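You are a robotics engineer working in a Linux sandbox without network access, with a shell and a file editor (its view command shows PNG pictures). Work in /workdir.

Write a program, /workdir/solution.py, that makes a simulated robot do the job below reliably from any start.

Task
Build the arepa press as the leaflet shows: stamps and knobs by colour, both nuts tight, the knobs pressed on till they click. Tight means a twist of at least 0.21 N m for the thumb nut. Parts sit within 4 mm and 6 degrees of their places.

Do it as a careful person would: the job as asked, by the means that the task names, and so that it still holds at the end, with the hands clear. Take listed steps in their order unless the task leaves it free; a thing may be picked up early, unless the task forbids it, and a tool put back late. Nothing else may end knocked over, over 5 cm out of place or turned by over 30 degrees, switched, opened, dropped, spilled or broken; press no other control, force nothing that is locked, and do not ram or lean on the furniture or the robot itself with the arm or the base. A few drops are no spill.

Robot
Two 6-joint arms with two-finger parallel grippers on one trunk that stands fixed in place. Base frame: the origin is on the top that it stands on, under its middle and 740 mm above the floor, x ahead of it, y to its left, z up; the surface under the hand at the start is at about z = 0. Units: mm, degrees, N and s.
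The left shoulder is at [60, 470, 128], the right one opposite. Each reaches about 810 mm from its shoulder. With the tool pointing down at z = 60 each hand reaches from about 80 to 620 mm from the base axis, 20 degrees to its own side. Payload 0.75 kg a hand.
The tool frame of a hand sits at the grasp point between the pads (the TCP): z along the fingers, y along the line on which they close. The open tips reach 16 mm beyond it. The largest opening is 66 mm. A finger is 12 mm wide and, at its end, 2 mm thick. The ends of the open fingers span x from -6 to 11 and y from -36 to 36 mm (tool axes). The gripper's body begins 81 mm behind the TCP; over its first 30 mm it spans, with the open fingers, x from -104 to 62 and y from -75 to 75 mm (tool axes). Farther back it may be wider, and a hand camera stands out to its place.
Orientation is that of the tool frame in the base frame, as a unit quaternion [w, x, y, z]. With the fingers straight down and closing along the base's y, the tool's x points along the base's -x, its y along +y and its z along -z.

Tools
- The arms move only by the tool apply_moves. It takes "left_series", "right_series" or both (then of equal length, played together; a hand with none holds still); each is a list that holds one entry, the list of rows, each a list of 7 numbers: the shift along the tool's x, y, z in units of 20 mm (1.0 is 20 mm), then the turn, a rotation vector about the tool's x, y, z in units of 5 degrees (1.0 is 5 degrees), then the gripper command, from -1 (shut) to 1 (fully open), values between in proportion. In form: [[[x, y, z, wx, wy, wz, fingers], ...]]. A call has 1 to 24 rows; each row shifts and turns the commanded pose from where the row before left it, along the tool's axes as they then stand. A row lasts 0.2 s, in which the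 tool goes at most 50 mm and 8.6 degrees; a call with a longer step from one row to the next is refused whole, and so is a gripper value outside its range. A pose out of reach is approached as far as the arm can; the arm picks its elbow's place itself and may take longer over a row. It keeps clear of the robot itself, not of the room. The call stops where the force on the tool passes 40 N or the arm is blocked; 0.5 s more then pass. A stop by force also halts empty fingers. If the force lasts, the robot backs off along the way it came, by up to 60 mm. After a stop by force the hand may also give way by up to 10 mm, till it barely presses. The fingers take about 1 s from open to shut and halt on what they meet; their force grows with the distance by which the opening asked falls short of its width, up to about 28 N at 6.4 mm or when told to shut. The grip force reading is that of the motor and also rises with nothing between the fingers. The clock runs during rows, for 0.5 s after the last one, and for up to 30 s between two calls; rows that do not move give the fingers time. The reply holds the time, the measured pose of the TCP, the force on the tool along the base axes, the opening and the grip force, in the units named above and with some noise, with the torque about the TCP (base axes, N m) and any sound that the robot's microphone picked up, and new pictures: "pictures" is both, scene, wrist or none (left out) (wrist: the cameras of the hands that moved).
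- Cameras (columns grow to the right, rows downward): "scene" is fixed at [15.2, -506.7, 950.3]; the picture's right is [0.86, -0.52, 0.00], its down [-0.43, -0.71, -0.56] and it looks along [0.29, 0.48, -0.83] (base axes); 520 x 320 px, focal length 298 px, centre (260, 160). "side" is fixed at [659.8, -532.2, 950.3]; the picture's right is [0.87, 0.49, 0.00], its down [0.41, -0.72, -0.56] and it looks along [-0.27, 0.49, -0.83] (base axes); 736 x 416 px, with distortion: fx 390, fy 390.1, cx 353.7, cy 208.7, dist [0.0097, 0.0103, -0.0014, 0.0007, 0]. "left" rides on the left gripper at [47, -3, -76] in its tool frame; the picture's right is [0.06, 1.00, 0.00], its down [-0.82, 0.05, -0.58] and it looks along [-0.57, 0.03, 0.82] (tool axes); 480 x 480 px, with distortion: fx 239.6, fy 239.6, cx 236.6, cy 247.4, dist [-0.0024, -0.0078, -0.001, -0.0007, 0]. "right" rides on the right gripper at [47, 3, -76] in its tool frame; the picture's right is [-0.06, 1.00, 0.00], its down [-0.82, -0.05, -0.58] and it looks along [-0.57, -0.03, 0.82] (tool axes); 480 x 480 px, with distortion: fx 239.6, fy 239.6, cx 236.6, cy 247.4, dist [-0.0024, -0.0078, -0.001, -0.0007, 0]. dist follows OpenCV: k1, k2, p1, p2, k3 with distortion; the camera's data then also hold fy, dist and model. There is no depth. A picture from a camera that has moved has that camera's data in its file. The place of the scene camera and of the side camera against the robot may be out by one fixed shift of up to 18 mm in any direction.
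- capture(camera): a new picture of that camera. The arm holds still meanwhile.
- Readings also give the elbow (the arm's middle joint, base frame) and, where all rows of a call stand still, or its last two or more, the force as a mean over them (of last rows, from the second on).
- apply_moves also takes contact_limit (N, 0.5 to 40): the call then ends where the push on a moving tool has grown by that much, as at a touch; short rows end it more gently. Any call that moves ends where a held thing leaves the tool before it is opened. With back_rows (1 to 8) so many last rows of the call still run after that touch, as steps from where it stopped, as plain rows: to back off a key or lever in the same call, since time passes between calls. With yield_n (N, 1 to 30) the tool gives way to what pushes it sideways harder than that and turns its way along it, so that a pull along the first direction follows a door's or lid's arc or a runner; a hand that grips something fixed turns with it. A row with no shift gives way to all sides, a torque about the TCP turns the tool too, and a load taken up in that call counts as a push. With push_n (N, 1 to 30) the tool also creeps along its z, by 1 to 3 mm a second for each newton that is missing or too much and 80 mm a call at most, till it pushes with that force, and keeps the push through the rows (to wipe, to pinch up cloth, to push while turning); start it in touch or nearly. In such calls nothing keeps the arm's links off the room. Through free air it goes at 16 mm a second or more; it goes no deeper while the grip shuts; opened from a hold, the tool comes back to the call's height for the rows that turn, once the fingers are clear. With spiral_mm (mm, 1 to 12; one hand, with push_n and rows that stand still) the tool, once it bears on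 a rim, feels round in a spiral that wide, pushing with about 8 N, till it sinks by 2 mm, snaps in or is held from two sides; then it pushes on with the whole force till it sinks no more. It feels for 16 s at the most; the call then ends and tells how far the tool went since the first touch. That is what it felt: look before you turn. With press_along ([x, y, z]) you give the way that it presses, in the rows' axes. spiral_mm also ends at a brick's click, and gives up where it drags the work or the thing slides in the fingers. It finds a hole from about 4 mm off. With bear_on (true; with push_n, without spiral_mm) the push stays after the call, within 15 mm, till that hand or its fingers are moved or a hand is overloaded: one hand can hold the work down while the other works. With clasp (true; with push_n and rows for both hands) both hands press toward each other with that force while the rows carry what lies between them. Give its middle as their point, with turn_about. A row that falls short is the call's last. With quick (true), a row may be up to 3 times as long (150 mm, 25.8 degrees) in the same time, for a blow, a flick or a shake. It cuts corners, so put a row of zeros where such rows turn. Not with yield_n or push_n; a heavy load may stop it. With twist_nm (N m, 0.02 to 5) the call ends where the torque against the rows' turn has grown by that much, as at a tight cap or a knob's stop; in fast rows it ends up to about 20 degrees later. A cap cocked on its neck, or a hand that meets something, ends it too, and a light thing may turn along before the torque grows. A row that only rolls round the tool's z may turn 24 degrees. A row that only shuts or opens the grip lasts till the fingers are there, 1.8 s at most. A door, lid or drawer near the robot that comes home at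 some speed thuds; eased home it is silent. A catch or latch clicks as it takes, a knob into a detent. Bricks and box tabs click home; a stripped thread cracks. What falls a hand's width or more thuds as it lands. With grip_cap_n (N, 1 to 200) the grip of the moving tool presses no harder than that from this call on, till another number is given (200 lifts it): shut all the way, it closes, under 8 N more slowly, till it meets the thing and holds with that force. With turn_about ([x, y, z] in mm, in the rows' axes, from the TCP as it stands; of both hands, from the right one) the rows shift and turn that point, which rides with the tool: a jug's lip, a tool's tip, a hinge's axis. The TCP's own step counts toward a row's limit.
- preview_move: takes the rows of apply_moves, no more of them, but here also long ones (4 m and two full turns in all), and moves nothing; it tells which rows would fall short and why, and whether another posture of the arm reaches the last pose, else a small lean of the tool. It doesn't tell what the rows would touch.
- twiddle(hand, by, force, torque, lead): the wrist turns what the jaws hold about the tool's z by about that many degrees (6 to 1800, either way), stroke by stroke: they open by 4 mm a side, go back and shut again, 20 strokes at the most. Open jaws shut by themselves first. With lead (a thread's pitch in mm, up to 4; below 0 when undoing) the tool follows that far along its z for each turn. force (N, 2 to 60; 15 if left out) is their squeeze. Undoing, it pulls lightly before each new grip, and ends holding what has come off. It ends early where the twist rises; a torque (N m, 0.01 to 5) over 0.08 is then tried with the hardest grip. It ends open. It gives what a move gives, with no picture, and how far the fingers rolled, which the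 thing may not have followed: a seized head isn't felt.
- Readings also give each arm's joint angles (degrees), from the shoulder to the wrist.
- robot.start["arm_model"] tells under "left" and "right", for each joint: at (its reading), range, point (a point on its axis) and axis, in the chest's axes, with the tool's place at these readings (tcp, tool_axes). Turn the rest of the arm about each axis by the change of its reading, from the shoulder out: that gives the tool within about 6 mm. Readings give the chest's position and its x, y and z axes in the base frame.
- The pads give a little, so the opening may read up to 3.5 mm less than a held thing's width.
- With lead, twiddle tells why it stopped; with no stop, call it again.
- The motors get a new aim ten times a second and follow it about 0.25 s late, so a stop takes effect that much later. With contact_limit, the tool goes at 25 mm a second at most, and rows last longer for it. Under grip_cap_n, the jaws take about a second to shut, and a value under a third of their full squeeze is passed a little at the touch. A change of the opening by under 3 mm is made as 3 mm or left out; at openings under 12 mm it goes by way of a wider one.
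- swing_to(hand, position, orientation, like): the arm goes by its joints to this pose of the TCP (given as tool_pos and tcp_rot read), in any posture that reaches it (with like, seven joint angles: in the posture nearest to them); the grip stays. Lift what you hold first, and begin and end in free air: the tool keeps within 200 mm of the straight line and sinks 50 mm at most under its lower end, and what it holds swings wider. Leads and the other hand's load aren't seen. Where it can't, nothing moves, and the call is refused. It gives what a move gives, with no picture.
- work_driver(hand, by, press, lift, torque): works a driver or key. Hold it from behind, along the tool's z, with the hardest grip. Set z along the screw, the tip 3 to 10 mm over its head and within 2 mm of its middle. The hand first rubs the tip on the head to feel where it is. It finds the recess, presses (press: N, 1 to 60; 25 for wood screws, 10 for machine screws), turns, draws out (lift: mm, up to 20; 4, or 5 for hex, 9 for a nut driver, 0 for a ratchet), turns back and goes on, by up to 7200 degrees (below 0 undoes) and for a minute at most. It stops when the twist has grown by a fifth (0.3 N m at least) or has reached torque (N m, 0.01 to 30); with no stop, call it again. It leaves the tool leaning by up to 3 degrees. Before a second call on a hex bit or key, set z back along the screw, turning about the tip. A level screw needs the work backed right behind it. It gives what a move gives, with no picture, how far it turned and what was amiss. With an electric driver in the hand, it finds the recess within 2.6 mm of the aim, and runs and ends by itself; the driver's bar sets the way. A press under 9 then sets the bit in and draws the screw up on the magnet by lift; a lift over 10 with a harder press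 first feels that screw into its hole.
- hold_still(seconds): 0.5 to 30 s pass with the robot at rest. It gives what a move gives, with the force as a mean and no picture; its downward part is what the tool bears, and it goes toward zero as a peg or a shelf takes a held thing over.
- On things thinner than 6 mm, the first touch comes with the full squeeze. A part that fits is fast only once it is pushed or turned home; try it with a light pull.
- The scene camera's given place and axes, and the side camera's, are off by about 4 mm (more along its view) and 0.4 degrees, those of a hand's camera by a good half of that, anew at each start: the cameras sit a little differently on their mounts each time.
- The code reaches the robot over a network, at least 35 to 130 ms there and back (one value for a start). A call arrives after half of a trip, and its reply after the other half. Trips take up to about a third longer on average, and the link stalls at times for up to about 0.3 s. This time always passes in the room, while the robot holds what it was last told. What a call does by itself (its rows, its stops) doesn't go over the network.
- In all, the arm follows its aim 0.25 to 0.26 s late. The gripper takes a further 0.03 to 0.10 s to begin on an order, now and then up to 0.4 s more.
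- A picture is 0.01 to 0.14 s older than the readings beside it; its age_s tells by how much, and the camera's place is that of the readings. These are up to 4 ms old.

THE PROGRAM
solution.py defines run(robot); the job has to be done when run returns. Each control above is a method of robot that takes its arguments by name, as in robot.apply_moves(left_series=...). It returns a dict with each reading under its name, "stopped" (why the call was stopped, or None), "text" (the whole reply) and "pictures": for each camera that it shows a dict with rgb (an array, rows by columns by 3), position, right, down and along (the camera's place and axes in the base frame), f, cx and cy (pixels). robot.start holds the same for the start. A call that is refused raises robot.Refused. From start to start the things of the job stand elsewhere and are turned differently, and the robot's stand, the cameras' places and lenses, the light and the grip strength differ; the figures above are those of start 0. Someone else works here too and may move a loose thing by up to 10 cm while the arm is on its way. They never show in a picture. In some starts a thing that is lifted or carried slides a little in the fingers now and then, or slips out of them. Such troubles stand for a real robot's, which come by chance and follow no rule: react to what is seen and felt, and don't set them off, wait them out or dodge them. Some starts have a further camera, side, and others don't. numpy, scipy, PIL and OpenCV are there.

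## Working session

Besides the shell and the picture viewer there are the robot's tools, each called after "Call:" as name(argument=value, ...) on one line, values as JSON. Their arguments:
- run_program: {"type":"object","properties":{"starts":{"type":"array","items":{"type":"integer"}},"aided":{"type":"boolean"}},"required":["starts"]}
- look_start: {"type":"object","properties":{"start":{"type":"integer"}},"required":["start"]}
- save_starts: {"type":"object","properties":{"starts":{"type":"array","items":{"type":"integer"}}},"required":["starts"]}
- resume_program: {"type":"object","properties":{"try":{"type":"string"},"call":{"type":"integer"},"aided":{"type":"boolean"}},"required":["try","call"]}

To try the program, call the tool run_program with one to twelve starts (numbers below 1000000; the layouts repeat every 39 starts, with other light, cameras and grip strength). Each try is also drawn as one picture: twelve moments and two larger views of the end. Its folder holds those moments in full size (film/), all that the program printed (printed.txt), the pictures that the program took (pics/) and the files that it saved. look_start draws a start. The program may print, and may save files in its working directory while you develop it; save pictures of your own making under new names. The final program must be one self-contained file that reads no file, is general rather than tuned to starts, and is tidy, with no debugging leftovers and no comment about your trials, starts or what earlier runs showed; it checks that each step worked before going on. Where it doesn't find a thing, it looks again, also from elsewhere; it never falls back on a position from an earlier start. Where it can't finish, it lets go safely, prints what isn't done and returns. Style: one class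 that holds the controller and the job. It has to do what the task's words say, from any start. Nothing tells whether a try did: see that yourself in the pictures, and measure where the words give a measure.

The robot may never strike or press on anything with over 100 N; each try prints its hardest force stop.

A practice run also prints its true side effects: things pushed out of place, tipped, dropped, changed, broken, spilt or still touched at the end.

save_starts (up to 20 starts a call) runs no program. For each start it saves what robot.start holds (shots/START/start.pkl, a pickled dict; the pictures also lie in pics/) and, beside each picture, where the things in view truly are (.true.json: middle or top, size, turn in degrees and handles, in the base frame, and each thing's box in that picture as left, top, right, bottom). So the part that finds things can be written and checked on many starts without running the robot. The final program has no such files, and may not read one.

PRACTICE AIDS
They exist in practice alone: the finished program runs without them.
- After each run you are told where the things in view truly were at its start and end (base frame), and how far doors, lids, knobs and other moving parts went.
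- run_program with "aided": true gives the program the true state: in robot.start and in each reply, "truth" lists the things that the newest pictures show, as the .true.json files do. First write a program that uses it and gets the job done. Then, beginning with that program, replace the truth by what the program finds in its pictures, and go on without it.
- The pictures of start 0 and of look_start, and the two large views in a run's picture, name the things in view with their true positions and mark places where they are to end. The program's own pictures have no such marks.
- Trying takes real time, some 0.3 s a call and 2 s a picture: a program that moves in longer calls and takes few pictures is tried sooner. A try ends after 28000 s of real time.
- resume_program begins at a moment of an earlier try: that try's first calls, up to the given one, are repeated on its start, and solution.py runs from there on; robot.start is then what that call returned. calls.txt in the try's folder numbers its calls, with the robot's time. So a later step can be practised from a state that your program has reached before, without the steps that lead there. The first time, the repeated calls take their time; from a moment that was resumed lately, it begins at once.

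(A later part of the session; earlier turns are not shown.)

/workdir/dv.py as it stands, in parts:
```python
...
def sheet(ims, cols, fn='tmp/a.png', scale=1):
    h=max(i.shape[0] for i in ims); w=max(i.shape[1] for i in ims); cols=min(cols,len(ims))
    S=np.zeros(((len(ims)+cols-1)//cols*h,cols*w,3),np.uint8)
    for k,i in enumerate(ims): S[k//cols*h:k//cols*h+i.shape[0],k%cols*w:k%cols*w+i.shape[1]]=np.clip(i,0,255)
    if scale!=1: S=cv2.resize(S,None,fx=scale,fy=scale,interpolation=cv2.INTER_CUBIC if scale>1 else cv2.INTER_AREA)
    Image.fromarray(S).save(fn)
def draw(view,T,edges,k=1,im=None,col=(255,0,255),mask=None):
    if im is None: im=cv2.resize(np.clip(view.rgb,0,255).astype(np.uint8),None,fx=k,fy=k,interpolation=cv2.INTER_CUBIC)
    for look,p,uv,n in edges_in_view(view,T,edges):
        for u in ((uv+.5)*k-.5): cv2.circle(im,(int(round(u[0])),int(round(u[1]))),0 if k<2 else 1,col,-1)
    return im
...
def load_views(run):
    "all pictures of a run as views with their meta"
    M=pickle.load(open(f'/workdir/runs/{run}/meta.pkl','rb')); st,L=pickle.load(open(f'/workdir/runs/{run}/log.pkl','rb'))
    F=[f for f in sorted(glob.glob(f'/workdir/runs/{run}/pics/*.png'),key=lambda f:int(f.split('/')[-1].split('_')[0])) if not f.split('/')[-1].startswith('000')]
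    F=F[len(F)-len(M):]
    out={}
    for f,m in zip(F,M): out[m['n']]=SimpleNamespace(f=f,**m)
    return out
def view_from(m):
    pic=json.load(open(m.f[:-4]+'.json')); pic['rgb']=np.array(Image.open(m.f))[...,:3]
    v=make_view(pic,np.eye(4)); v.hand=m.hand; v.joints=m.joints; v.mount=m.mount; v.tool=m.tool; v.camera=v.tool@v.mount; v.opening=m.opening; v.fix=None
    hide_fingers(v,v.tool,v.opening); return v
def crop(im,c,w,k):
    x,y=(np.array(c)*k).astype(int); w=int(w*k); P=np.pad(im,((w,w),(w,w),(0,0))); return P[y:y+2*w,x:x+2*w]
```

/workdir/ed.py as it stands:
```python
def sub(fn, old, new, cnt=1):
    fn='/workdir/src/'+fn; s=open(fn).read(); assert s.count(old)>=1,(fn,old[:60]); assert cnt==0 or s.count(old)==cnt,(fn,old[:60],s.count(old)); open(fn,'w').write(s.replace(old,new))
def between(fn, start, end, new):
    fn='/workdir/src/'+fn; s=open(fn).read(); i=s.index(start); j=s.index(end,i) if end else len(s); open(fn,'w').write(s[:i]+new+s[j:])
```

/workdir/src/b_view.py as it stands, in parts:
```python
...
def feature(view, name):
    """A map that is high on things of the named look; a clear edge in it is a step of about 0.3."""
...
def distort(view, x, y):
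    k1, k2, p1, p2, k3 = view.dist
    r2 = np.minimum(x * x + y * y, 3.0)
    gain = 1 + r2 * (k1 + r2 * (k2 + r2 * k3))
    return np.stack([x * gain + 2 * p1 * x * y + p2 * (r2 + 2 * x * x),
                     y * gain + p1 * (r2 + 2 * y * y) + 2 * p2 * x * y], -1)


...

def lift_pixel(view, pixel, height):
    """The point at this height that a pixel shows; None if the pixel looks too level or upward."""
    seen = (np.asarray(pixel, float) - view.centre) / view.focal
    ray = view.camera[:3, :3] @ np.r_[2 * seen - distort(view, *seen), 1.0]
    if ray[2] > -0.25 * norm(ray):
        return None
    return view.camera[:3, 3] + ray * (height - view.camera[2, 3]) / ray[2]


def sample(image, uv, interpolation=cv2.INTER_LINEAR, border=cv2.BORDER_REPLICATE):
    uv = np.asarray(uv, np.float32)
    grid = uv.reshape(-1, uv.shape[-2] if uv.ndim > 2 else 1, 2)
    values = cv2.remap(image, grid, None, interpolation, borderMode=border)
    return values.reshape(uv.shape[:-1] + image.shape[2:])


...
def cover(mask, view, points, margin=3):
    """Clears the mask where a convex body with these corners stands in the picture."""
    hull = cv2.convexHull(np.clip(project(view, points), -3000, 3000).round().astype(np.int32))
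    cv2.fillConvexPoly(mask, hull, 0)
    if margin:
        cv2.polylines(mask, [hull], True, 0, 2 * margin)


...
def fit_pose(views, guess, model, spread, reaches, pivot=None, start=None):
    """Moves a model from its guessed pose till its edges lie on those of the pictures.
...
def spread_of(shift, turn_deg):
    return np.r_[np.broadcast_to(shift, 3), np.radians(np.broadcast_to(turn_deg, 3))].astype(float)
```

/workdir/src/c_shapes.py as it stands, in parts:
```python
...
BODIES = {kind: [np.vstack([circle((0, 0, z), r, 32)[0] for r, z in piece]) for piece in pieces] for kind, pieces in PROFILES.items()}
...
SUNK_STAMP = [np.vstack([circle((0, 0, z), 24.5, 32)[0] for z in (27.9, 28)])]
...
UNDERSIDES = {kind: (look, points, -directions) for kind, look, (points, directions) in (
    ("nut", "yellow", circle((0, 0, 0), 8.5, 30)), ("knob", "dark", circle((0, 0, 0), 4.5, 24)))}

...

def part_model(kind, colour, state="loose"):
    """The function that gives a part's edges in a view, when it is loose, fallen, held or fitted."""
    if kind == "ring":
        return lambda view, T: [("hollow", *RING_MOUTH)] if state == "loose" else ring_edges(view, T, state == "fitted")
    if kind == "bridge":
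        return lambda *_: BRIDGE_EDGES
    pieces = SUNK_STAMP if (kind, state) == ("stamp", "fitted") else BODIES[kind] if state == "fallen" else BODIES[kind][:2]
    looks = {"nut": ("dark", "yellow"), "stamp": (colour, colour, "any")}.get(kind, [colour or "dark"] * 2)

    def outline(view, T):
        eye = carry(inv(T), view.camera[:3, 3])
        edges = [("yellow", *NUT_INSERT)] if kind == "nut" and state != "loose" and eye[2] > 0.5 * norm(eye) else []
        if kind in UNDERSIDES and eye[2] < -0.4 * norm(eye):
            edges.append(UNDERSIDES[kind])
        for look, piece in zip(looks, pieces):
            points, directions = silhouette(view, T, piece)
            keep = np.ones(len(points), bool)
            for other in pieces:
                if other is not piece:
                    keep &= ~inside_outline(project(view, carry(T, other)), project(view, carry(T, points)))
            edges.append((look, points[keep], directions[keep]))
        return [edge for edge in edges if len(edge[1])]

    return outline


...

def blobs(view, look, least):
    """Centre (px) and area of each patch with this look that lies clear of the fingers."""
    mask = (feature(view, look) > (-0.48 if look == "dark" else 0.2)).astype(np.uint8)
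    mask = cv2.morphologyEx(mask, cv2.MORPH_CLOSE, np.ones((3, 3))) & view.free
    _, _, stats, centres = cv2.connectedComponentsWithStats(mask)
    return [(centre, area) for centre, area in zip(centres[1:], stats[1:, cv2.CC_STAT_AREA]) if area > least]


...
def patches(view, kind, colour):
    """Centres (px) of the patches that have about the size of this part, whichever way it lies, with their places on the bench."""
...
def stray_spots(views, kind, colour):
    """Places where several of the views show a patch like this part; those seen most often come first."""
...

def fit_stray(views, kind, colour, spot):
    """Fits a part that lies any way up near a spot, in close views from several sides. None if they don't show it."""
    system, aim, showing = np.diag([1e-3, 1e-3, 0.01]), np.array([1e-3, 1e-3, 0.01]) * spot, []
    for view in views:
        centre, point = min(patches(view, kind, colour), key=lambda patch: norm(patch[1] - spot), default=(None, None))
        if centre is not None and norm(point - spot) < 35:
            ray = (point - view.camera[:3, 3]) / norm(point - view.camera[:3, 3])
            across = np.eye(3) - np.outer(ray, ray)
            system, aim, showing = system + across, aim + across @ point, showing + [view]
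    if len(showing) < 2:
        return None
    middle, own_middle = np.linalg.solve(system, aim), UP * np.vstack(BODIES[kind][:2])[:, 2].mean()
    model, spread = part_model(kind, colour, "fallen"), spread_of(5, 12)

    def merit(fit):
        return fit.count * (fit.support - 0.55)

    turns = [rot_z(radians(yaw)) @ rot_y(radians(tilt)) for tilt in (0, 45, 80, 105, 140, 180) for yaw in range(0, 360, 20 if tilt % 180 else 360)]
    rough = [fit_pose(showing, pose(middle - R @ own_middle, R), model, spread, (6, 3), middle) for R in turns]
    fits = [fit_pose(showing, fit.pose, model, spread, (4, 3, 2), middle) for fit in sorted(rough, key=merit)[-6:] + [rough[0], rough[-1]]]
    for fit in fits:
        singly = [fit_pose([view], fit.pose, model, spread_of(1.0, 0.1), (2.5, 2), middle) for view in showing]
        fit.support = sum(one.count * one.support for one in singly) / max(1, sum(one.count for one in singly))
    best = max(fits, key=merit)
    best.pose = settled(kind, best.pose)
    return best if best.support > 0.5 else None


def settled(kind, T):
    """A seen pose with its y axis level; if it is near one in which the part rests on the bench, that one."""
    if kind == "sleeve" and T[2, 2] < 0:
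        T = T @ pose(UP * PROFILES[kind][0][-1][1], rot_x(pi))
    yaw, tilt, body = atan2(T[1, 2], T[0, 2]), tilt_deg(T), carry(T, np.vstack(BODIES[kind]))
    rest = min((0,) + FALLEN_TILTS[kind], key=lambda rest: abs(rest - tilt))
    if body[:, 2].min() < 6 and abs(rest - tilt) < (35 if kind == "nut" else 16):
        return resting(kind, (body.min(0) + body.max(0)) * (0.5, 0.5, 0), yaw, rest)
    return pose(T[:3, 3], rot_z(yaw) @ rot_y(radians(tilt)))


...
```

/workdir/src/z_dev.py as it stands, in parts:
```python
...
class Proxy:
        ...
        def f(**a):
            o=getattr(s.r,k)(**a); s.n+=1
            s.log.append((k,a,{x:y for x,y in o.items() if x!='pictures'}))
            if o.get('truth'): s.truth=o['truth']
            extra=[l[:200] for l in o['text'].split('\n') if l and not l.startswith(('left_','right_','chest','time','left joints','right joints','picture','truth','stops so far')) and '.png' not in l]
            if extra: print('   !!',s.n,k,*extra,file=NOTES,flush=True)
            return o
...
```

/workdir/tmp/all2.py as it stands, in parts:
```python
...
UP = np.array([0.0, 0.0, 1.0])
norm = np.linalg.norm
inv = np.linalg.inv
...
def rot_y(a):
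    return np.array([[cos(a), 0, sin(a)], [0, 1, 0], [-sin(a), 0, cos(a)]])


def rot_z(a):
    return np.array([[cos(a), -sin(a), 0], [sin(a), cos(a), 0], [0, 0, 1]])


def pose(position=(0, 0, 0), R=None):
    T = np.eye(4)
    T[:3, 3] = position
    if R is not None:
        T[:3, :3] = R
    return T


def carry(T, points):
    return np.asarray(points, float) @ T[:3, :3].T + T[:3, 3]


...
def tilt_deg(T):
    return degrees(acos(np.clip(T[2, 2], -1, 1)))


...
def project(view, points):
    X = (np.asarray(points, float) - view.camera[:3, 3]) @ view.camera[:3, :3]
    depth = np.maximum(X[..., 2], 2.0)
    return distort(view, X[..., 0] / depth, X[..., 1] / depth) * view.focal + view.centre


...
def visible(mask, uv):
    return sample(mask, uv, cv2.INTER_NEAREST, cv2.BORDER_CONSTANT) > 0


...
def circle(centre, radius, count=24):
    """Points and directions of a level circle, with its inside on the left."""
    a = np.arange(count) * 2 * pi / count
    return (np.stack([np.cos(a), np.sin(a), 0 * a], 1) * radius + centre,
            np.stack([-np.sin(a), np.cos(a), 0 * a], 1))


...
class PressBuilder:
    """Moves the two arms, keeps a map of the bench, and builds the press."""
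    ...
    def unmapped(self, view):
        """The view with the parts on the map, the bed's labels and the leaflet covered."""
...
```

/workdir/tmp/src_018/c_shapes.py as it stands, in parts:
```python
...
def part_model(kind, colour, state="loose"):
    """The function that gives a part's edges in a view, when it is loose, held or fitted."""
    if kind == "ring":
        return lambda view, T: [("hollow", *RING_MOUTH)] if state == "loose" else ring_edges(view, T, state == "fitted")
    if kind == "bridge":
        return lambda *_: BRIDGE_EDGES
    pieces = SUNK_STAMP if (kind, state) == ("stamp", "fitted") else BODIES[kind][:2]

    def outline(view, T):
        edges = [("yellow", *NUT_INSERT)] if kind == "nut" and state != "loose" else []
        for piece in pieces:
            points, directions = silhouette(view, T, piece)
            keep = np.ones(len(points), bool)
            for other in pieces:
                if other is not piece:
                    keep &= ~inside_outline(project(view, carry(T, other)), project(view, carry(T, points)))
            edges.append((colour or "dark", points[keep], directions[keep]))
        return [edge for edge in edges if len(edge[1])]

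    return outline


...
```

View /workdir/tmp/a.png

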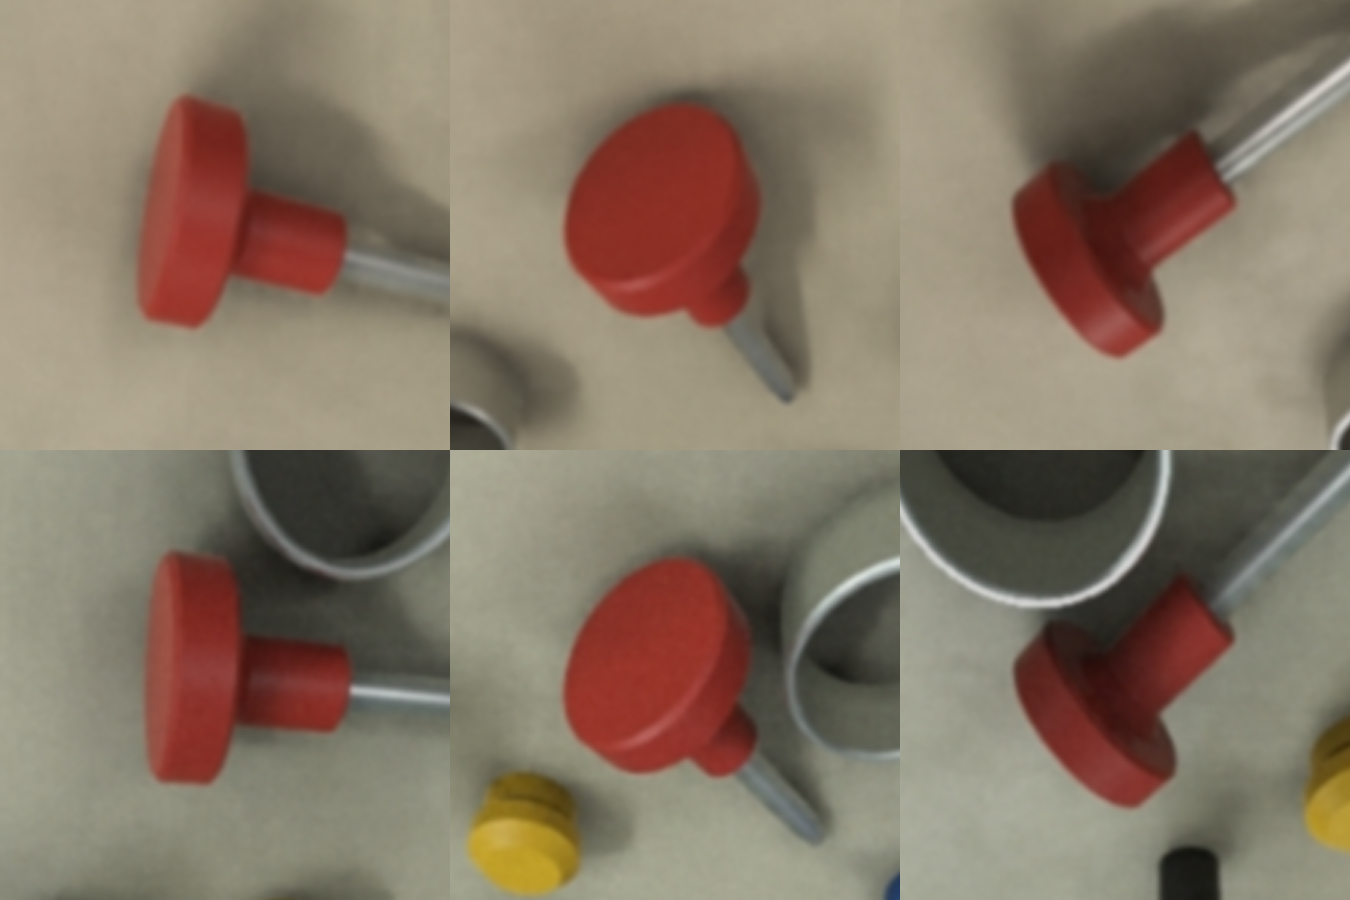

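```bash
cd /workdir && python - <<'E'
from ed import *
between('c_shapes.py','def fit_stray','def settled','''def crossing(views, pixels, near):
    """The point at which the rays through one pixel of each view meet; in doubt, the one nearest to a guess."""
    system = np.diag([1e-3, 1e-3, 0.01])
    aim = system @ near
    for view, pixel in zip(views, pixels):
        ray = pixel_ray(view, pixel)
        across = np.eye(3) - np.outer(ray, ray)
        system, aim = system + across, aim + across @ view.camera[:3, 3]
    return np.linalg.solve(system, aim)


def painted(view, T, pieces):
    """The mask of a body's convex pieces in a view, and its centre (px)."""
    mask = np.ones_like(view.free)
    for piece in pieces:
        cover(mask, view, carry(T, piece), 0)
    mask = (1 - mask) & view.free
    moments = cv2.moments(mask)
    return mask, np.array([moments["m10"], moments["m01"]]) / max(moments["m00"], 1)


def fit_stray(views, kind, colour, spot):
    """Fits a part that lies any way up near a spot, in close views from several sides. None if they don't show it."""
    showing, centres = [], []
    for view in views:
        centre, point = min(patches(view, kind, colour), key=lambda patch: norm(patch[1] - spot), default=(None, None))
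        if centre is not None and norm(point - spot) < 35:
            showing, centres = showing + [view], centres + [centre]
    if len(showing) < 2:
        return None
    middle, masks = crossing(showing, centres, spot), [look_mask(view, colour or "dark") for view in showing]
    pieces, guesses = BODIES[kind][:1 if kind == "nut" else 2], []
    for tilt in (0, 180, 40, 76, 101, 140):
        for yaw in range(0, 360, 15 if tilt % 180 else 360):
            R = rot_z(radians(yaw)) @ rot_y(radians(tilt))
            T = pose(middle - R @ UP * 15, R)
            T = pose(middle - crossing(showing, [painted(view, T, pieces)[1] for view in showing], spot)) @ T
            paints = [painted(view, T, pieces)[0] for view in showing]
            guesses.append((sum(2 * cv2.countNonZero(paint & mask) - cv2.countNonZero(paint) for paint, mask in zip(paints, masks)), T))
    model, fits = part_model(kind, colour, "fallen"), []
    for _, guess in guesses[:2] + sorted(guesses[2:], key=lambda guess: -guess[0])[:8]:
        fit = fit_pose(showing, guess, model, spread_of(5, 12), (7, 5, 3, 2), middle)
        singly = [fit_pose([view], fit.pose, model, spread_of(1.0, 0.1), (2.5, 2), middle) for view in showing]
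        fit.support = sum(one.count * one.support for one in singly) / max(1, sum(one.count for one in singly))
        fits.append(fit)
    best = max(fits, key=lambda fit: fit.count * (fit.support - 0.45))
    best.pose = settled(kind, best.pose)
    return best if best.support > 0.5 else None


''')
sub('c_shapes.py','''def blobs(view, look, least):
    """Centre (px) and area of each patch with this look that lies clear of the fingers."""
    mask = (feature(view, look) > (-0.48 if look == "dark" else 0.2)).astype(np.uint8)
    mask = cv2.morphologyEx(mask, cv2.MORPH_CLOSE, np.ones((3, 3))) & view.free
    _, _, stats, centres = cv2.connectedComponentsWithStats(mask)
''','''def look_mask(view, look):
    mask = (feature(view, look) > (-0.48 if look == "dark" else 0.2)).astype(np.uint8)
    return cv2.morphologyEx(mask, cv2.MORPH_CLOSE, np.ones((3, 3))) & view.free


def blobs(view, look, least):
    """Centre (px) and area of each patch with this look that lies clear of the fingers."""
    _, _, stats, centres = cv2.connectedComponentsWithStats(look_mask(view, look))
''')
between('b_view.py','def lift_pixel','def sample','''def pixel_ray(view, pixel):
    seen = (np.asarray(pixel, float) - view.centre) / view.focal
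    ray = view.camera[:3, :3] @ np.r_[2 * seen - distort(view, *seen), 1.0]
    return ray / norm(ray)


def lift_pixel(view, pixel, height):
    """The point at this height that a pixel shows; None if the pixel looks too level or upward."""
    ray = pixel_ray(view, pixel)
    return None if ray[2] > -0.25 else view.camera[:3, 3] + ray * (height - view.camera[2, 3]) / ray[2]


''')
E
cat > h2.py <<'E'
"all inspections of the given runs, refitted"
from dv import *
import re
ims=[]; want=sys.argv[2].split(',') if len(sys.argv)>2 else None
for d in sorted(glob.glob(f'runs/{sys.argv[1]}_*')):
    run=d[5:]; M=load_views(run)
    for l in open(d+'/notes.txt'):
        m=re.match(r'\s*(\d+) inspect (\w+) (\w+) \[(.*?)\] (\d)(.*)',l)
        if not m or (want and m[2] not in want): continue
        n,kind,col,spot,c=int(m[1]),m[2],None if m[3]=='None' else m[3],np.array(m[4].split(),float),int(m[5])
        if c==0: continue
        ns=[k for k in M if k<=n][-c:]; b=SimpleNamespace(parts=M[ns[-1]].parts,bed=M[ns[-1]].bed,leaflet=None)
        V=[PressBuilder.unmapped(b,view_from(M[k])) for k in ns]
        tr=[(t['tilt'],t['centre']) for t in M[ns[0]].truth if kind in t['name'] and (col or '') in t['name'] and norm((t['centre']-spot)[:2])<60]
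        t0=time.time(); f=fit_stray(V,kind,col,spot)
        old=m[6].split(); print(run[-2:],n,kind,col,spot[:2].round(),'old',old[1:2],old[-1:],'new',(f.count,round(f.support,2),round(tilt_deg(f.pose))) if f else None,[t[0] for t in tr],round(time.time()-t0,1))
E
python h2.py 021 | sed 's/np.float64//; s/  */ /g'
```

```text
30 78 stamp yellow [ 194. -310.] old ['0.71'] ['101.0'] new (270, (0.76), 101) [102] 0.6
30 131 stamp red [257. 465.] old ['0.53'] ['101.0'] new (342, (0.72), 101) [102] 0.6
30 150 stamp red [256. 464.] old ['0.55'] ['101.0'] new (338, (0.7), 101) [102] 0.6
30 169 stamp red [255. 464.] old ['0.55'] ['101.0'] new (332, (0.64), 101) [102] 0.6
30 188 stamp red [255. 464.] old ['0.58'] ['101.0'] new (335, (0.69), 101) [102] 0.6
30 207 stamp red [256. 464.] old ['0.56'] ['101.0'] new (333, (0.71), 101) [102] 0.6
30 226 stamp red [256. 464.] old ['0.54'] ['101.0'] new (333, (0.62), 101) [102] 0.6
30 245 stamp red [256. 464.] old ['0.55'] ['101.0'] new (333, (0.69), 101) [102] 0.6
30 265 sleeve None [431. -88.] old ['0.98'] ['90.0'] new (214, (0.99), 90) [90] 0.3
30 310 sleeve None [ 428. -257.] old ['0.88'] ['90.0'] new (198, (0.88), 90) [90] 0.3
30 367 nut None [440. 24.] old ['0.91'] ['0.0'] new (208, (0.91), 0) [] 0.4
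30 388 nut None [408. 100.] old ['0.94'] ['0.0'] new (207, (0.9), 0) [] 0.4
30 410 knob red [ 434. -667.] old [] [] new None [] 0.0
30 418 knob red [ 440. -379.] old ['0.98'] ['180.0'] new (235, (0.98), 180) [180] 0.4
30 472 knob green [414. 168.] old ['0.98'] ['0.0'] new (173, (0.99), 0) [0] 0.5
30 486 knob blue [ 361. -268.] old ['0.99'] ['0.0'] new (175, (0.98), 0) [0] 0.5
32 77 stamp yellow [ 332. -405.] old ['0.67'] ['101.0'] new (409, (0.9), 101) [102] 0.6
32 112 stamp yellow [ 157. -285.] old ['0.64'] ['101.0'] new (361, (0.68), 101) [102] 0.6
32 132 stamp yellow [ 157. -286.] old ['0.68'] ['101.0'] new (355, (0.71), 101) [102] 0.6
32 152 stamp yellow [ 157. -286.] old ['0.7'] ['101.0'] new (357, (0.69), 101) [102] 0.6
32 172 stamp yellow [ 157. -286.] old ['0.7'] ['101.0'] new (356, (0.71), 101) [102] 0.6
32 192 stamp yellow [ 157. -286.] old ['0.68'] ['101.0'] new (355, (0.69), 101) [102] 0.6
32 212 stamp red [168. 252.] old [] [] new (388, (0.9), 101) [102] 0.6
32 221 stamp red [-316. 241.] old [] [] new None [] 0.0
32 235 stamp red [-158. 508.] old [] [] new None [] 0.0
32 271 stamp red [289. 873.] old [] [] new None [] 0.6
32 279 stamp red [438. 544.] old [] [] new None [] 0.0
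32 286 stamp red [524. 539.] old [] [] new None [] 0.0
32 293 stamp red [412. 530.] old [] [] new None [] 0.0
32 327 stamp red [ 39. 644.] old [] [] new None [] 0.0
32 331 stamp red [158. 538.] old [] [] new None [] 0.4
32 338 stamp red [294. 536.] old [] [] new None [] 0.0
32 342 stamp red [186. 528.] old [] [] new None [] 0.0
32 364 sleeve None [464. 92.] old ['0.99'] ['90.0'] new (205, (0.99), 90) [90] 0.3
32 389 sleeve None [222. 516.] old [] [] new None [] 0.0
32 398 sleeve None [541. 258.] old ['0.97'] ['0.0'] new (175, (0.97), 0) [0] 0.3
32 420 nut None [ 470. -300.] old ['0.95'] ['0.0'] new (210, (0.94), 0) [] 0.4
32 441 nut None [ 487. -218.] old ['0.94'] ['0.0'] new (206, (0.96), 0) [] 0.4
32 462 knob red [ 539. -436.] old ['0.99'] ['180.0'] new (231, (0.99), 180) [180] 0.4
32 520 knob green [432. 250.] old ['0.92'] ['76.0'] new (175, (0.93), 76) [74] 0.4
32 551 knob blue [ 502. -328.] old ['0.99'] ['0.0'] new (165, (1.0), 0) [0] 0.5
33 80 stamp yellow [ 234. -351.] old ['0.81'] ['101.0'] new (314, (0.72), 101) [102] 0.6
33 119 stamp red [178. 254.] old [] [] new (389, (0.88), 101) [102] 0.6
33 161 stamp red [503. 591.] old [] [] new None [] 0.0
33 168 stamp red [424. 578.] old [] [] new None [] 0.0
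33 175 stamp red [258. 581.] old [] [] new None [] 0.4
33 184 stamp red [ 79. 585.] old [] [] new None [] 0.0
33 226 stamp red [-113. -335.] old [] [] new None [] 0.0
33 232 stamp red [150. 586.] old [] [] new None [] 0.0
33 239 stamp red [319. 586.] old [] [] new None [] 0.0
33 247 stamp red [-106. 212.] old [] [] new None [] 0.0
33 271 sleeve None [ 196. -308.] old ['0.99'] ['90.0'] new (178, (0.99), 90) [90] 0.3
33 302 sleeve None [ 141. -414.] old [] [] new None [] 0.0
33 308 sleeve None [ 218. -362.] old ['0.98'] ['90.0'] new (182, (0.98), 90) [90] 0.3
33 321 sleeve None [ 142. -414.] old [] [] new None [] 0.0
33 327 sleeve None [ 218. -362.] old ['0.64'] ['90.0'] new (179, (0.66), 90) [90] 0.3
33 341 sleeve None [ 137. -412.] old [] [] new None [] 0.0
33 347 sleeve None [ 217. -363.] old ['0.97'] ['90.0'] new (184, (0.97), 90) [90] 0.3
33 360 sleeve None [ 140. -413.] old [] [] new None [] 0.0
33 366 sleeve None [ 217. -363.] old ['0.98'] ['90.0'] new (181, (0.98), 90) [90] 0.3
33 379 sleeve None [ 140. -414.] old [] [] new None [] 0.0
33 385 sleeve None [ 217. -363.] old ['0.98'] ['90.0'] new (183, (0.98), 90) [90] 0.3
33 407 sleeve None [ 98. 214.] old ['0.81'] ['90.0'] new (211, (0.91), 90) [90] 0.3
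33 447 nut None [448. 49.] old ['0.97'] ['0.0'] new (203, (0.96), 0) [] 0.4
33 471 nut None [ 438. -156.] old ['0.68'] ['180.0'] new (222, (0.67), 180) [] 0.4
33 482 nut None [ 437. -156.] old ['0.67'] ['180.0'] new (222, (0.69), 180) [] 0.4
33 493 nut None [ 437. -156.] old ['0.68'] ['180.0'] new (221, (0.69), 180) [] 0.4
33 504 nut None [ 438. -156.] old ['0.68'] ['180.0'] new (221, (0.68), 180) [] 0.4
33 515 nut None [ 437. -155.] old ['0.67'] ['180.0'] new (215, (0.69), 180) [] 0.4
33 526 nut None [ 437. -156.] old ['0.67'] ['180.0'] new (220, (0.7), 180) [] 0.4
33 537 nut None [ 437. -156.] old ['0.67'] ['180.0'] new (216, (0.69), 180) [] 0.4
33 556 knob red [ 419. -346.] old ['0.97'] ['180.0'] new (235, (0.98), 180) [180] 0.4
33 621 knob red [-100. 1.] old [] [] new None [] 0.0
33 658 knob red [179. 251.] old [] [] new None [] 0.5
33 677 knob green [439. 180.] old ['0.97'] ['76.0'] new (177, (0.96), 76) [79] 0.5
33 714 knob blue [ 441. -212.] old ['0.91'] ['133.72'] new (191, (0.91), 134) [134] 0.5
33 758 knob blue [238. -72.] old ['0.74'] ['76.0'] new (54, (0.8), 76) [94] 0.3
33 772 knob blue [240. -75.] old ['0.97'] ['95.74'] new (148, (0.95), 96) [94] 0.4
34 80 stamp yellow [ 256. -362.] old ['0.8'] ['0.0'] new (257, (0.8), 0) [0] 0.6
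34 102 stamp red [320. 299.] old [] [] new (384, (0.56), 101) [102] 0.6
34 111 stamp red [-54. 244.] old [] [] new None [] 0.0
34 118 stamp red [-63. 90.] old [] [] new None [] 0.0
34 161 stamp red [162. 641.] old [] [] new None [] 0.0
34 168 stamp red [576. 640.] old [] [] new None [] 0.0
34 175 stamp red [514. 626.] old [] [] new None [] 0.0
34 182 stamp red [438. 619.] old [] [] new None [] 0.0
34 220 stamp red [272. 624.] old [] [] new None [] 0.0
34 227 stamp red [ 109. -661.] old [] [] new None [] 0.0
34 251 sleeve None [524. 108.] old ['0.91'] ['90.0'] new (199, (0.94), 90) [90] 0.3
34 302 sleeve None [370. 273.] old ['0.74'] ['90.0'] new (162, (0.94), 90) [90] 0.3
34 359 nut None [509. 143.] old [] [] new None [] 0.0
34 395 nut None [399. 167.] old [] [] new None [] 0.0
34 397 nut None [147. 440.] old [] [] new None [] 0.0
34 404 nut None [320. 320.] old [] [] new None [] 0.0
34 408 nut None [13. 52.] old [] [] new None [] 0.3
34 440 nut None [19. -2.] old [] [] new None [] 0.0
34 459 nut None [480. -27.] old ['0.7'] ['180.0'] new (207, (0.78), 180) [] 0.4
34 530 knob red [ 417. -257.] old ['0.85'] ['76.0'] new (165, (0.85), 76) [79] 0.4
34 573 knob green [406. 372.] old ['0.95'] ['76.0'] new (157, (0.94), 76) [79] 0.4
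34 612 knob blue [ 232. -207.] old ['1.0'] ['180.0'] new (227, (1.0), 180) [180] 0.4
35 79 stamp yellow [ 431. -525.] old ['0.81'] ['0.0'] new (280, (0.83), 0) [0] 0.6
35 101 stamp red [192. 210.] old ['0.51'] ['101.0'] new (408, (0.51), 101) [102] 0.6
35 169 sleeve None [290. 538.] old [] [] new None [] 0.0
35 176 sleeve None [30. 48.] old [] [] new None [] 0.0
35 210 sleeve None [ 112. -375.] old [] [] new None [] 0.0
35 229 sleeve None [ 323. -457.] old ['0.99'] ['90.0'] new (209, (0.99), 90) [90] 0.3
35 267 nut None [ 538. -205.] old ['0.74'] ['180.0'] new (216, (0.76), 180) [] 0.4
35 278 nut None [ 538. -203.] old ['0.74'] ['180.0'] new (216, (0.8), 180) [] 0.4
35 289 nut None [ 539. -204.] old ['0.74'] ['180.0'] new (219, (0.77), 180) [] 0.4
35 300 nut None [ 538. -204.] old ['0.74'] ['180.0'] new (217, (0.77), 180) [] 0.4
35 311 nut None [ 538. -204.] old ['0.73'] ['180.0'] new (218, (0.74), 180) [] 0.4
35 343 nut None [ 139. -415.] old [] [] new None [] 0.0
35 349 nut None [ 236. -368.] old ['0.73'] ['90.0'] new (115, (0.74), 90) [] 0.4
35 365 nut None [538. 14.] old ['0.94'] ['0.0'] new (197, (0.93), 0) [] 0.4
35 386 knob red [ 467. -385.] old ['0.95'] ['76.0'] new (161, (0.96), 76) [74] 0.4
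35 439 knob green [427. 145.] old ['0.94'] ['76.0'] new (168, (0.95), 76) [79] 0.4
35 492 knob blue [ 454. -353.] old ['1.0'] ['180.0'] new (149, (1.0), 180) [180] 0.3
36 81 stamp yellow [ 282. -365.] old ['0.83'] ['101.0'] new (330, (0.89), 101) [102] 0.6
36 115 stamp yellow [ 168. -289.] old ['0.6'] ['101.0'] new (375, (0.6), 101) [102] 0.6
36 135 stamp yellow [ 167. -289.] old ['0.57'] ['101.0'] new (375, (0.57), 101) [102] 0.6
36 155 stamp yellow [ 168. -289.] old ['0.57'] ['101.0'] new (375, (0.56), 101) [102] 0.6
36 175 stamp yellow [ 167. -289.] old ['0.56'] ['101.0'] new (377, (0.56), 101) [102] 0.6
36 195 stamp yellow [ 168. -289.] old ['0.59'] ['101.0'] new (375, (0.59), 101) [102] 0.6
36 215 stamp red [306. 228.] old ['0.76'] ['101.0'] new (378, (0.77), 101) [102] 0.6
36 254 sleeve None [260. 233.] old ['0.97'] ['90.0'] new (211, (0.99), 90) [90] 0.3
36 308 sleeve None [ 302. -456.] old ['0.85'] ['90.0'] new (214, (0.85), 90) [90] 0.3
36 339 nut None [553. 23.] old ['0.93'] ['0.0'] new (197, (0.93), 0) [] 0.4
36 361 nut None [ 511. -137.] old ['0.73'] ['180.0'] new (214, (0.75), 180) [] 0.4
36 372 nut None [ 510. -138.] old ['0.71'] ['180.0'] new (213, (0.74), 180) [] 0.4
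36 383 nut None [ 510. -138.] old ['0.74'] ['180.0'] new (212, (0.76), 180) [] 0.4
36 394 nut None [ 510. -138.] old ['0.73'] ['180.0'] new (212, (0.77), 180) [] 0.4
36 405 nut None [ 511. -138.] old ['0.73'] ['180.0'] new (220, (0.73), 180) [] 0.4
36 416 nut None [ 511. -139.] old ['0.73'] ['180.0'] new (213, (0.73), 180) [] 0.4
36 427 nut None [ 510. -139.] old ['0.72'] ['180.0'] new (213, (0.74), 180) [] 0.5
36 448 knob red [ 360. -440.] old ['0.92'] ['76.0'] new (195, (0.92), 76) [79] 0.4
36 486 knob green [514. 216.] old ['1.0'] ['180.0'] new (197, (1.0), 180) [180] 0.4
36 555 knob blue [ 505. -266.] old ['1.0'] ['180.0'] new (214, (1.0), 180) [180] 0.4
```

```bash
cd /workdir && cat > h3.py <<'E'
"overlay of inspections: run:n ..."
from dv import *
import re
ims=[]
for arg in sys.argv[1:]:
    run,n=arg.split(':'); n=int(n); run=run if '_' in run else '021_start'+run; M=load_views(run)
    m=[m for m in (re.match(r'\s*(\d+) inspect (\w+) (\w+) \[(.*?)\] (\d)(.*)',l) for l in open(f'runs/{run}/notes.txt')) if m and int(m[1])==n][0]
    kind,col,spot,c=m[2],None if m[3]=='None' else m[3],np.array(m[4].split(),float),int(m[5])
    ns=[k for k in M if k<=n][-c:]; b=SimpleNamespace(parts=M[ns[-1]].parts,bed=M[ns[-1]].bed,leaflet=None)
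    V=[PressBuilder.unmapped(b,view_from(M[k])) for k in ns]; f=fit_stray(V,kind,col,spot)
    k,w=(2,75) if kind=='stamp' else (4,37.5)
    for v in V:
        T=f and fit_pose([v],f.pose,part_model(kind,col,'fallen'),spread_of(2,.1),(4,2.5,2)).pose
        im=draw(v,T,part_model(kind,col,'fallen')(v,T),k) if f else draw(v,np.eye(4),[],k)
        im[cv2.resize(v.free,None,fx=k,fy=k,interpolation=0)==0,2]=200
        ims.append(crop(im,project(v,spot),w,k))
sheet(ims,3)
E
python h3.py 34:102 36:155 33:471 34:359
```

```text
(no output)
```

View /workdir/tmp/a.png

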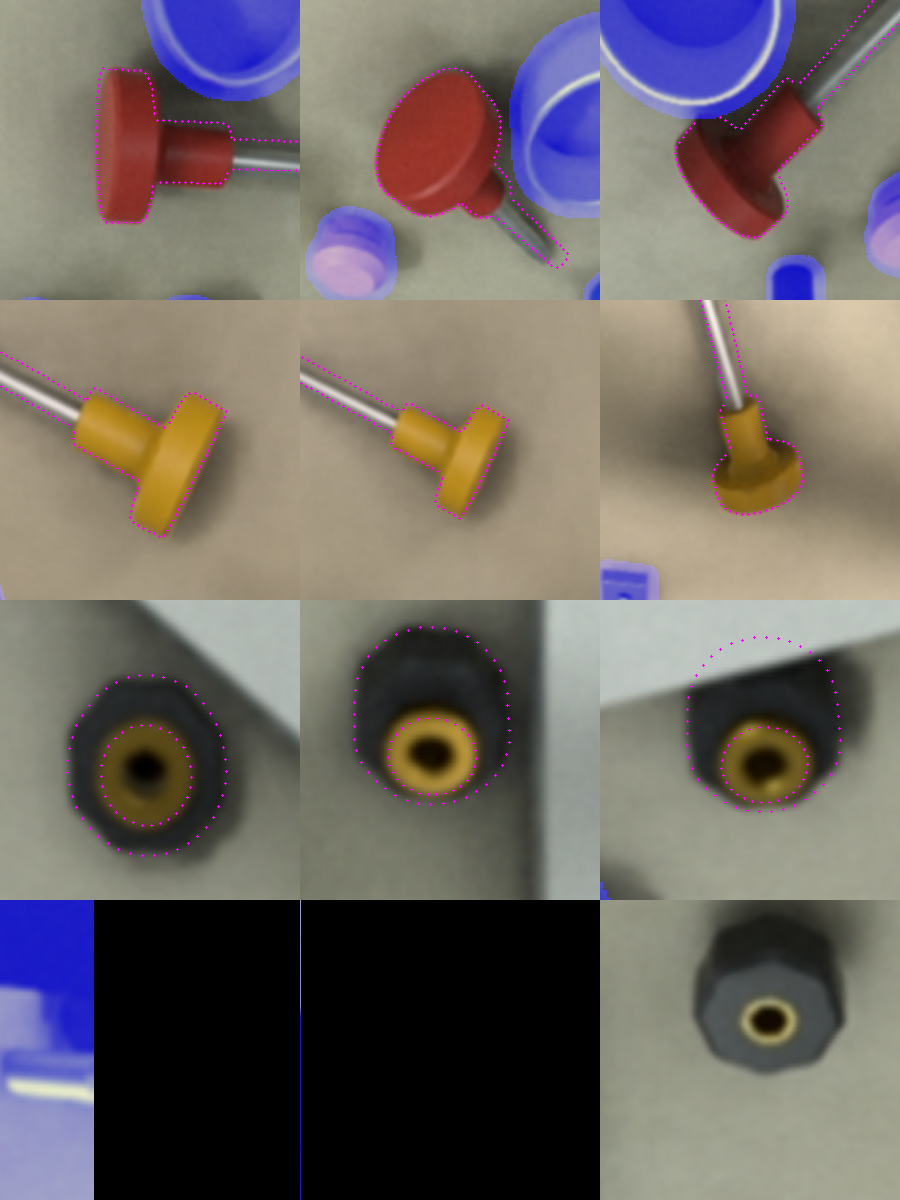

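```bash
cd /workdir && python - <<'E'
from ed import *
sub('c_shapes.py','''    pieces = SUNK_STAMP if (kind, state) == ("stamp", "fitted") else BODIES[kind] if state == "fallen" else BODIES[kind][:2]
    looks = {"nut": ("dark", "yellow"), "stamp": (colour, colour, "any")}.get(kind, [colour or "dark"] * 2)
''','''    pieces = SUNK_STAMP if (kind, state) == ("stamp", "fitted") else BODIES[kind][:2]
    looks = ("dark", "yellow") if kind == "nut" else [colour or "dark"] * 2
''')
sub('c_shapes.py','circle((0, 0, 0), 8.5, 30)','circle((0, 0, 0), 9.7, 30)')
E
python h2.py 021 stamp,nut | sed 's/np.float64//; s/  */ /g' | grep -v "new None" | awk '{print $1,$2,$3,$(NF-4),$(NF-3),$(NF-2),$(NF-1)}' | tr -d '(),' | paste - - - -; W=120 ./ln 021_start35 104 125 close_in; W=120 ./ln 021_start32 555 600 close_in; W=120 ./ln 021_start35 525 560 close_in
```

```text
30 78 stamp 183 0.98 101 [102]	30 131 stamp 215 0.99 101 [102]	30 150 stamp 213 0.99 101 [102]	30 169 stamp 212 1.0 101 [102]
30 188 stamp 210 1.0 101 [102]	30 207 stamp 210 0.99 101 [102]	30 226 stamp 212 0.99 101 [102]	30 245 stamp 213 0.99 101 [102]
30 367 nut 208 0.91 0 []	30 388 nut 207 0.9 0 []	32 77 stamp 256 0.87 101 [102]	32 112 stamp 212 0.96 101 [102]
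32 132 stamp 209 0.98 101 [102]	32 152 stamp 214 0.96 101 [102]	32 172 stamp 213 0.97 101 [102]	32 192 stamp 211 0.96 101 [102]
32 212 stamp 244 0.99 101 [102]	32 420 nut 210 0.94 0 []	32 441 nut 206 0.96 0 []	33 80 stamp 211 0.97 101 [102]
33 119 stamp 243 0.99 101 [102]	33 447 nut 203 0.96 0 []	33 471 nut 222 0.89 180 []	33 482 nut 221 0.9 180 []
33 493 nut 221 0.89 180 []	33 504 nut 220 0.89 180 []	33 515 nut 220 0.9 180 []	33 526 nut 220 0.9 180 []
33 537 nut 220 0.89 180 []	34 80 stamp 190 0.8 0 [0]	34 102 stamp 241 0.96 101 [102]	34 459 nut 213 0.95 180 []
35 79 stamp 200 0.91 0 [0]	35 101 stamp 243 0.94 101 [102]	35 267 nut 219 0.95 180 []	35 278 nut 220 0.97 180 []
35 289 nut 220 0.95 180 []	35 300 nut 219 0.95 180 []	35 311 nut 220 0.96 180 []	35 349 nut 115 0.74 90 []
35 365 nut 197 0.93 0 []	36 81 stamp 234 1.0 101 [102]	36 115 stamp 207 0.94 101 [102]	36 135 stamp 206 0.97 101 [102]
36 155 stamp 207 0.97 101 [102]	36 175 stamp 208 0.97 101 [102]	36 195 stamp 206 0.94 101 [102]	36 215 stamp 249 0.96 101 [102]
36 339 nut 197 0.93 0 []	36 361 nut 219 0.94 180 []	36 372 nut 218 0.95 180 []	36 383 nut 217 0.96 180 []
36 394 nut 218 0.95 180 []	36 405 nut 218 0.95 180 []	36 416 nut 218 0.94 180 []	36 427 nut 218 0.97 180 []
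 105 refind [-2.5 -4.2 -0.3] 118 0.71
 108 gripped 8.8 29.0
 !! 110 left hand out of reach, approached as far as the arm can: row 23 (row 23: joint 5 at its end (1 is at the should
 !! 111 left hand out of reach, approached as far as the arm can: row 1 (row 1: joint 5 at its end (1 is at the shoulder
 112 hold 17 0.71 [-0.4 -0.4 0.2 0.2 0.1 0.1]
 !! 118 left hand out of reach, approached as far as the arm can: row 3 (row 3: joint 5 at its end (1 is at the shoulder
 119 refind [ 0.1 0.4 -1.4] 57 0.93
 119 RESULT stamp red [101, 0] [(0, [287.0, 375.0, 56.0])] 61
 119 FIRST sleeve None [581.5 283.9 0. ] left 10
 !! 120 left hand out of reach, approached as far as the arm can: row 1 (row 1: joint 5 at its end (1 is at the shoulder
 121 refind [0. 0. 0.] 0 0.0
 !! 122 left hand out of reach, approached as far as the arm can: row 1 (row 1: joint 5 at its end (1 is at the shoulder
 !! 124 left hand out of reach, approached as far as the arm can: row 1 (row 1: joint 5 at its end (1 is at the shoulder
 556 refind [ 0.1 0.3 -0.3] 64 0.92
 561 gripped 54.5 26.1
 563 RELEASE [133.5 -70.8 68.4]
 584 detour
 528 refind [-0.3 -2.1 2.2] 43 1.0
 528 RESULT knob blue [180, 76, 0] [(0, [221.0, -32.0, 15.0])] 132
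 528 FIRST ring None [154.6 -90.9 0. ] right 0
 530 refind [ 0.1 1.3 -1.8] 64 0.95
 532 refind [0.1 0.2 0.4] 64 0.84
 535 gripped 54.8 29.0
 537 RELEASE [155.6 -96.5 78.8]
 558 detour
```

```bash
cd /workdir && cat > h4.py <<'E'
from dv import *
ims=[]
for run,a,b in(('021_start32',563,640),('021_start35',537,610)):
    M=load_views(run); got=[]
    for n,m in M.items():
        if a<n<b:
            for t in m.truth:
                if 'ring' in t['name'] and t['tilt']>45:
                    v=view_from(m); c=np.array(t['centre']); uv=project(v,c)
                    if visible(v.free,uv[None])[0]: got.append((round(norm(v.camera[:3,3]-c)),n,c.tolist(),t['yaw'],v,uv))
    print([g[:4] for g in got])
    for g in sorted(got,key=lambda g:g[0])[:4]: ims.append(crop(draw(g[4],np.eye(4),[],3),g[5],40,3))
sheet(ims,4)
E
python h4.py
```

```text
[(301, 566, [131.0, -66.0, 28.0], -155.0), (327, 568, [131.0, -66.0, 28.0], -155.0), (380, 570, [131.0, -66.0, 28.0], -155.0), (402, 580, [131.0, -66.0, 28.0], -155.0), (412, 582, [131.0, -66.0, 28.0], -155.0), (372, 584, [131.0, -66.0, 28.0], -155.0), (305, 587, [131.0, -66.0, 28.0], -155.0), (373, 593, [131.0, -66.0, 28.0], -155.0), (446, 614, [131.0, -66.0, 28.0], -155.0), (349, 617, [131.0, -66.0, 28.0], -155.0), (376, 621, [131.0, -66.0, 28.0], -155.0), (338, 631, [131.0, -66.0, 28.0], -155.0)]
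[(310, 540, [155.0, -83.0, 28.0], 0.0), (329, 542, [155.0, -83.0, 28.0], 0.0), (390, 544, [155.0, -83.0, 28.0], 0.0), (390, 554, [155.0, -83.0, 28.0], 0.0), (308, 561, [155.0, -83.0, 28.0], 0.0), (463, 588, [155.0, -83.0, 28.0], 0.0), (362, 591, [155.0, -83.0, 28.0], 0.0), (419, 597, [155.0, -83.0, 28.0], 0.0), (299, 607, [155.0, -83.0, 28.0], 0.0)]
```

View /workdir/tmp/a.png

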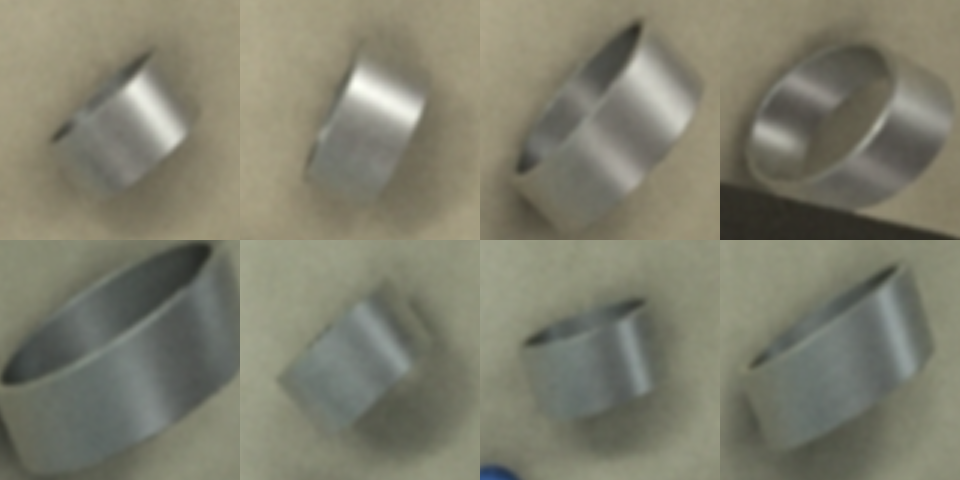

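```bash
cd /workdir && python - <<'E'
from ed import *
sub('c_shapes.py','''def part_model(kind, colour, state="loose"):
    """The function that gives a part's edges in a view, when it is loose, fallen, held or fitted."""
''','''def ring_rims(view, T):
    """The rims of a ring that lies any way up, where they stand out: the near one, and the far one where it faces the eye."""
    eye, edges = carry(inv(T), view.camera[:3, 3]), []
    for z in (0, 28):
        points, directions = circle((0, 0, z), 27.7, 64)
        facing = ((eye - points) * points)[:, :2].sum(1) > 7 * norm(eye)
        seen = (facing | ((eye[2] - z) * (z - 14) > 4 * norm(eye))) & (carry(T, points)[:, 2] > 20)
        edges.append(("any", points[seen], directions[seen]))
    return [edge for edge in edges if len(edge[1])]


def look_of(kind, colour):
    return colour or ("steel" if kind == "ring" else "dark")


def part_model(kind, colour, state="loose"):
    """The function that gives a part's edges in a view, when it is loose, fallen, held or fitted."""
    if (kind, state) == ("ring", "fallen"):
        return ring_rims
''')
sub('c_shapes.py','''    mask = (feature(view, look) > (-0.48 if look == "dark" else 0.2)).astype(np.uint8)
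''','''    image = feature(view, look)
    mask = (image > (np.median(image[:190:4, ::4]) + 0.09 if look == "steel" else -0.48 if look == "dark" else 0.2)).astype(np.uint8)
''')
sub('c_shapes.py','colour or "dark"','look_of(kind, colour)',0)
sub('c_shapes.py','''if kind == "sleeve" and T[2, 2] < 0:''','''if kind in ("ring", "sleeve") and T[2, 2] < 0:''')
sub('c_shapes.py','best.support > 0.5 else','best.support > 0.55 else')
E
cat > h5.py <<'E'
from dv import *
ims=[]
for run,ns in(('021_start32',(566,568,587,631)),('021_start35',(540,542,561,607))):
    M=load_views(run); m=M[ns[0]]; b=SimpleNamespace(parts=m.parts,bed=m.bed,leaflet=None)
    V=[PressBuilder.unmapped(b,view_from(M[k])) for k in ns]
    print([[p[:2].round().tolist() for c,p in patches(v,'ring',None)] for v in V])
    S=stray_spots(V,'ring',None); f=fit_stray(V[:3],'ring',None,S[0]); print(S[0],f and (f.count,f.support,carry(f.pose,(0,0,14)),tilt_deg(f.pose)))
    for v in V:
        im=draw(v,f.pose,ring_rims(v,f.pose),3) if f else draw(v,np.eye(4),[],3); im[cv2.resize(look_mask(v,'steel'),None,fx=3,fy=3,interpolation=0)>0,1]//=2
        ims.append(crop(im,project(v,S[0]),40,3))
sheet(ims,4)
E
python h5.py
```

```text
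[[[226.0, -110.0], [131.0, -61.0]], [[29.0, -7.0], [234.0, -68.0], [125.0, -62.0], [577.0, -140.0]], [[226.0, -105.0], [132.0, -61.0], [350.0, 19.0]], [[117.0, -34.0]]]
[129.16 -61.55  18.  ] (150, np.float64(0.7866666666666666), array([133.01, -64.22,  28.  ]), 90.0)
[[[158.0, -82.0]], [[42.0, -13.0], [150.0, -82.0]], [[160.0, -84.0], [440.0, -179.0], [405.0, 46.0]], [[148.0, -79.0]]]
[154.19 -81.43  18.  ] (150, np.float64(0.8040540540540541), array([158.88, -85.  ,  28.  ]), 90.0)
```

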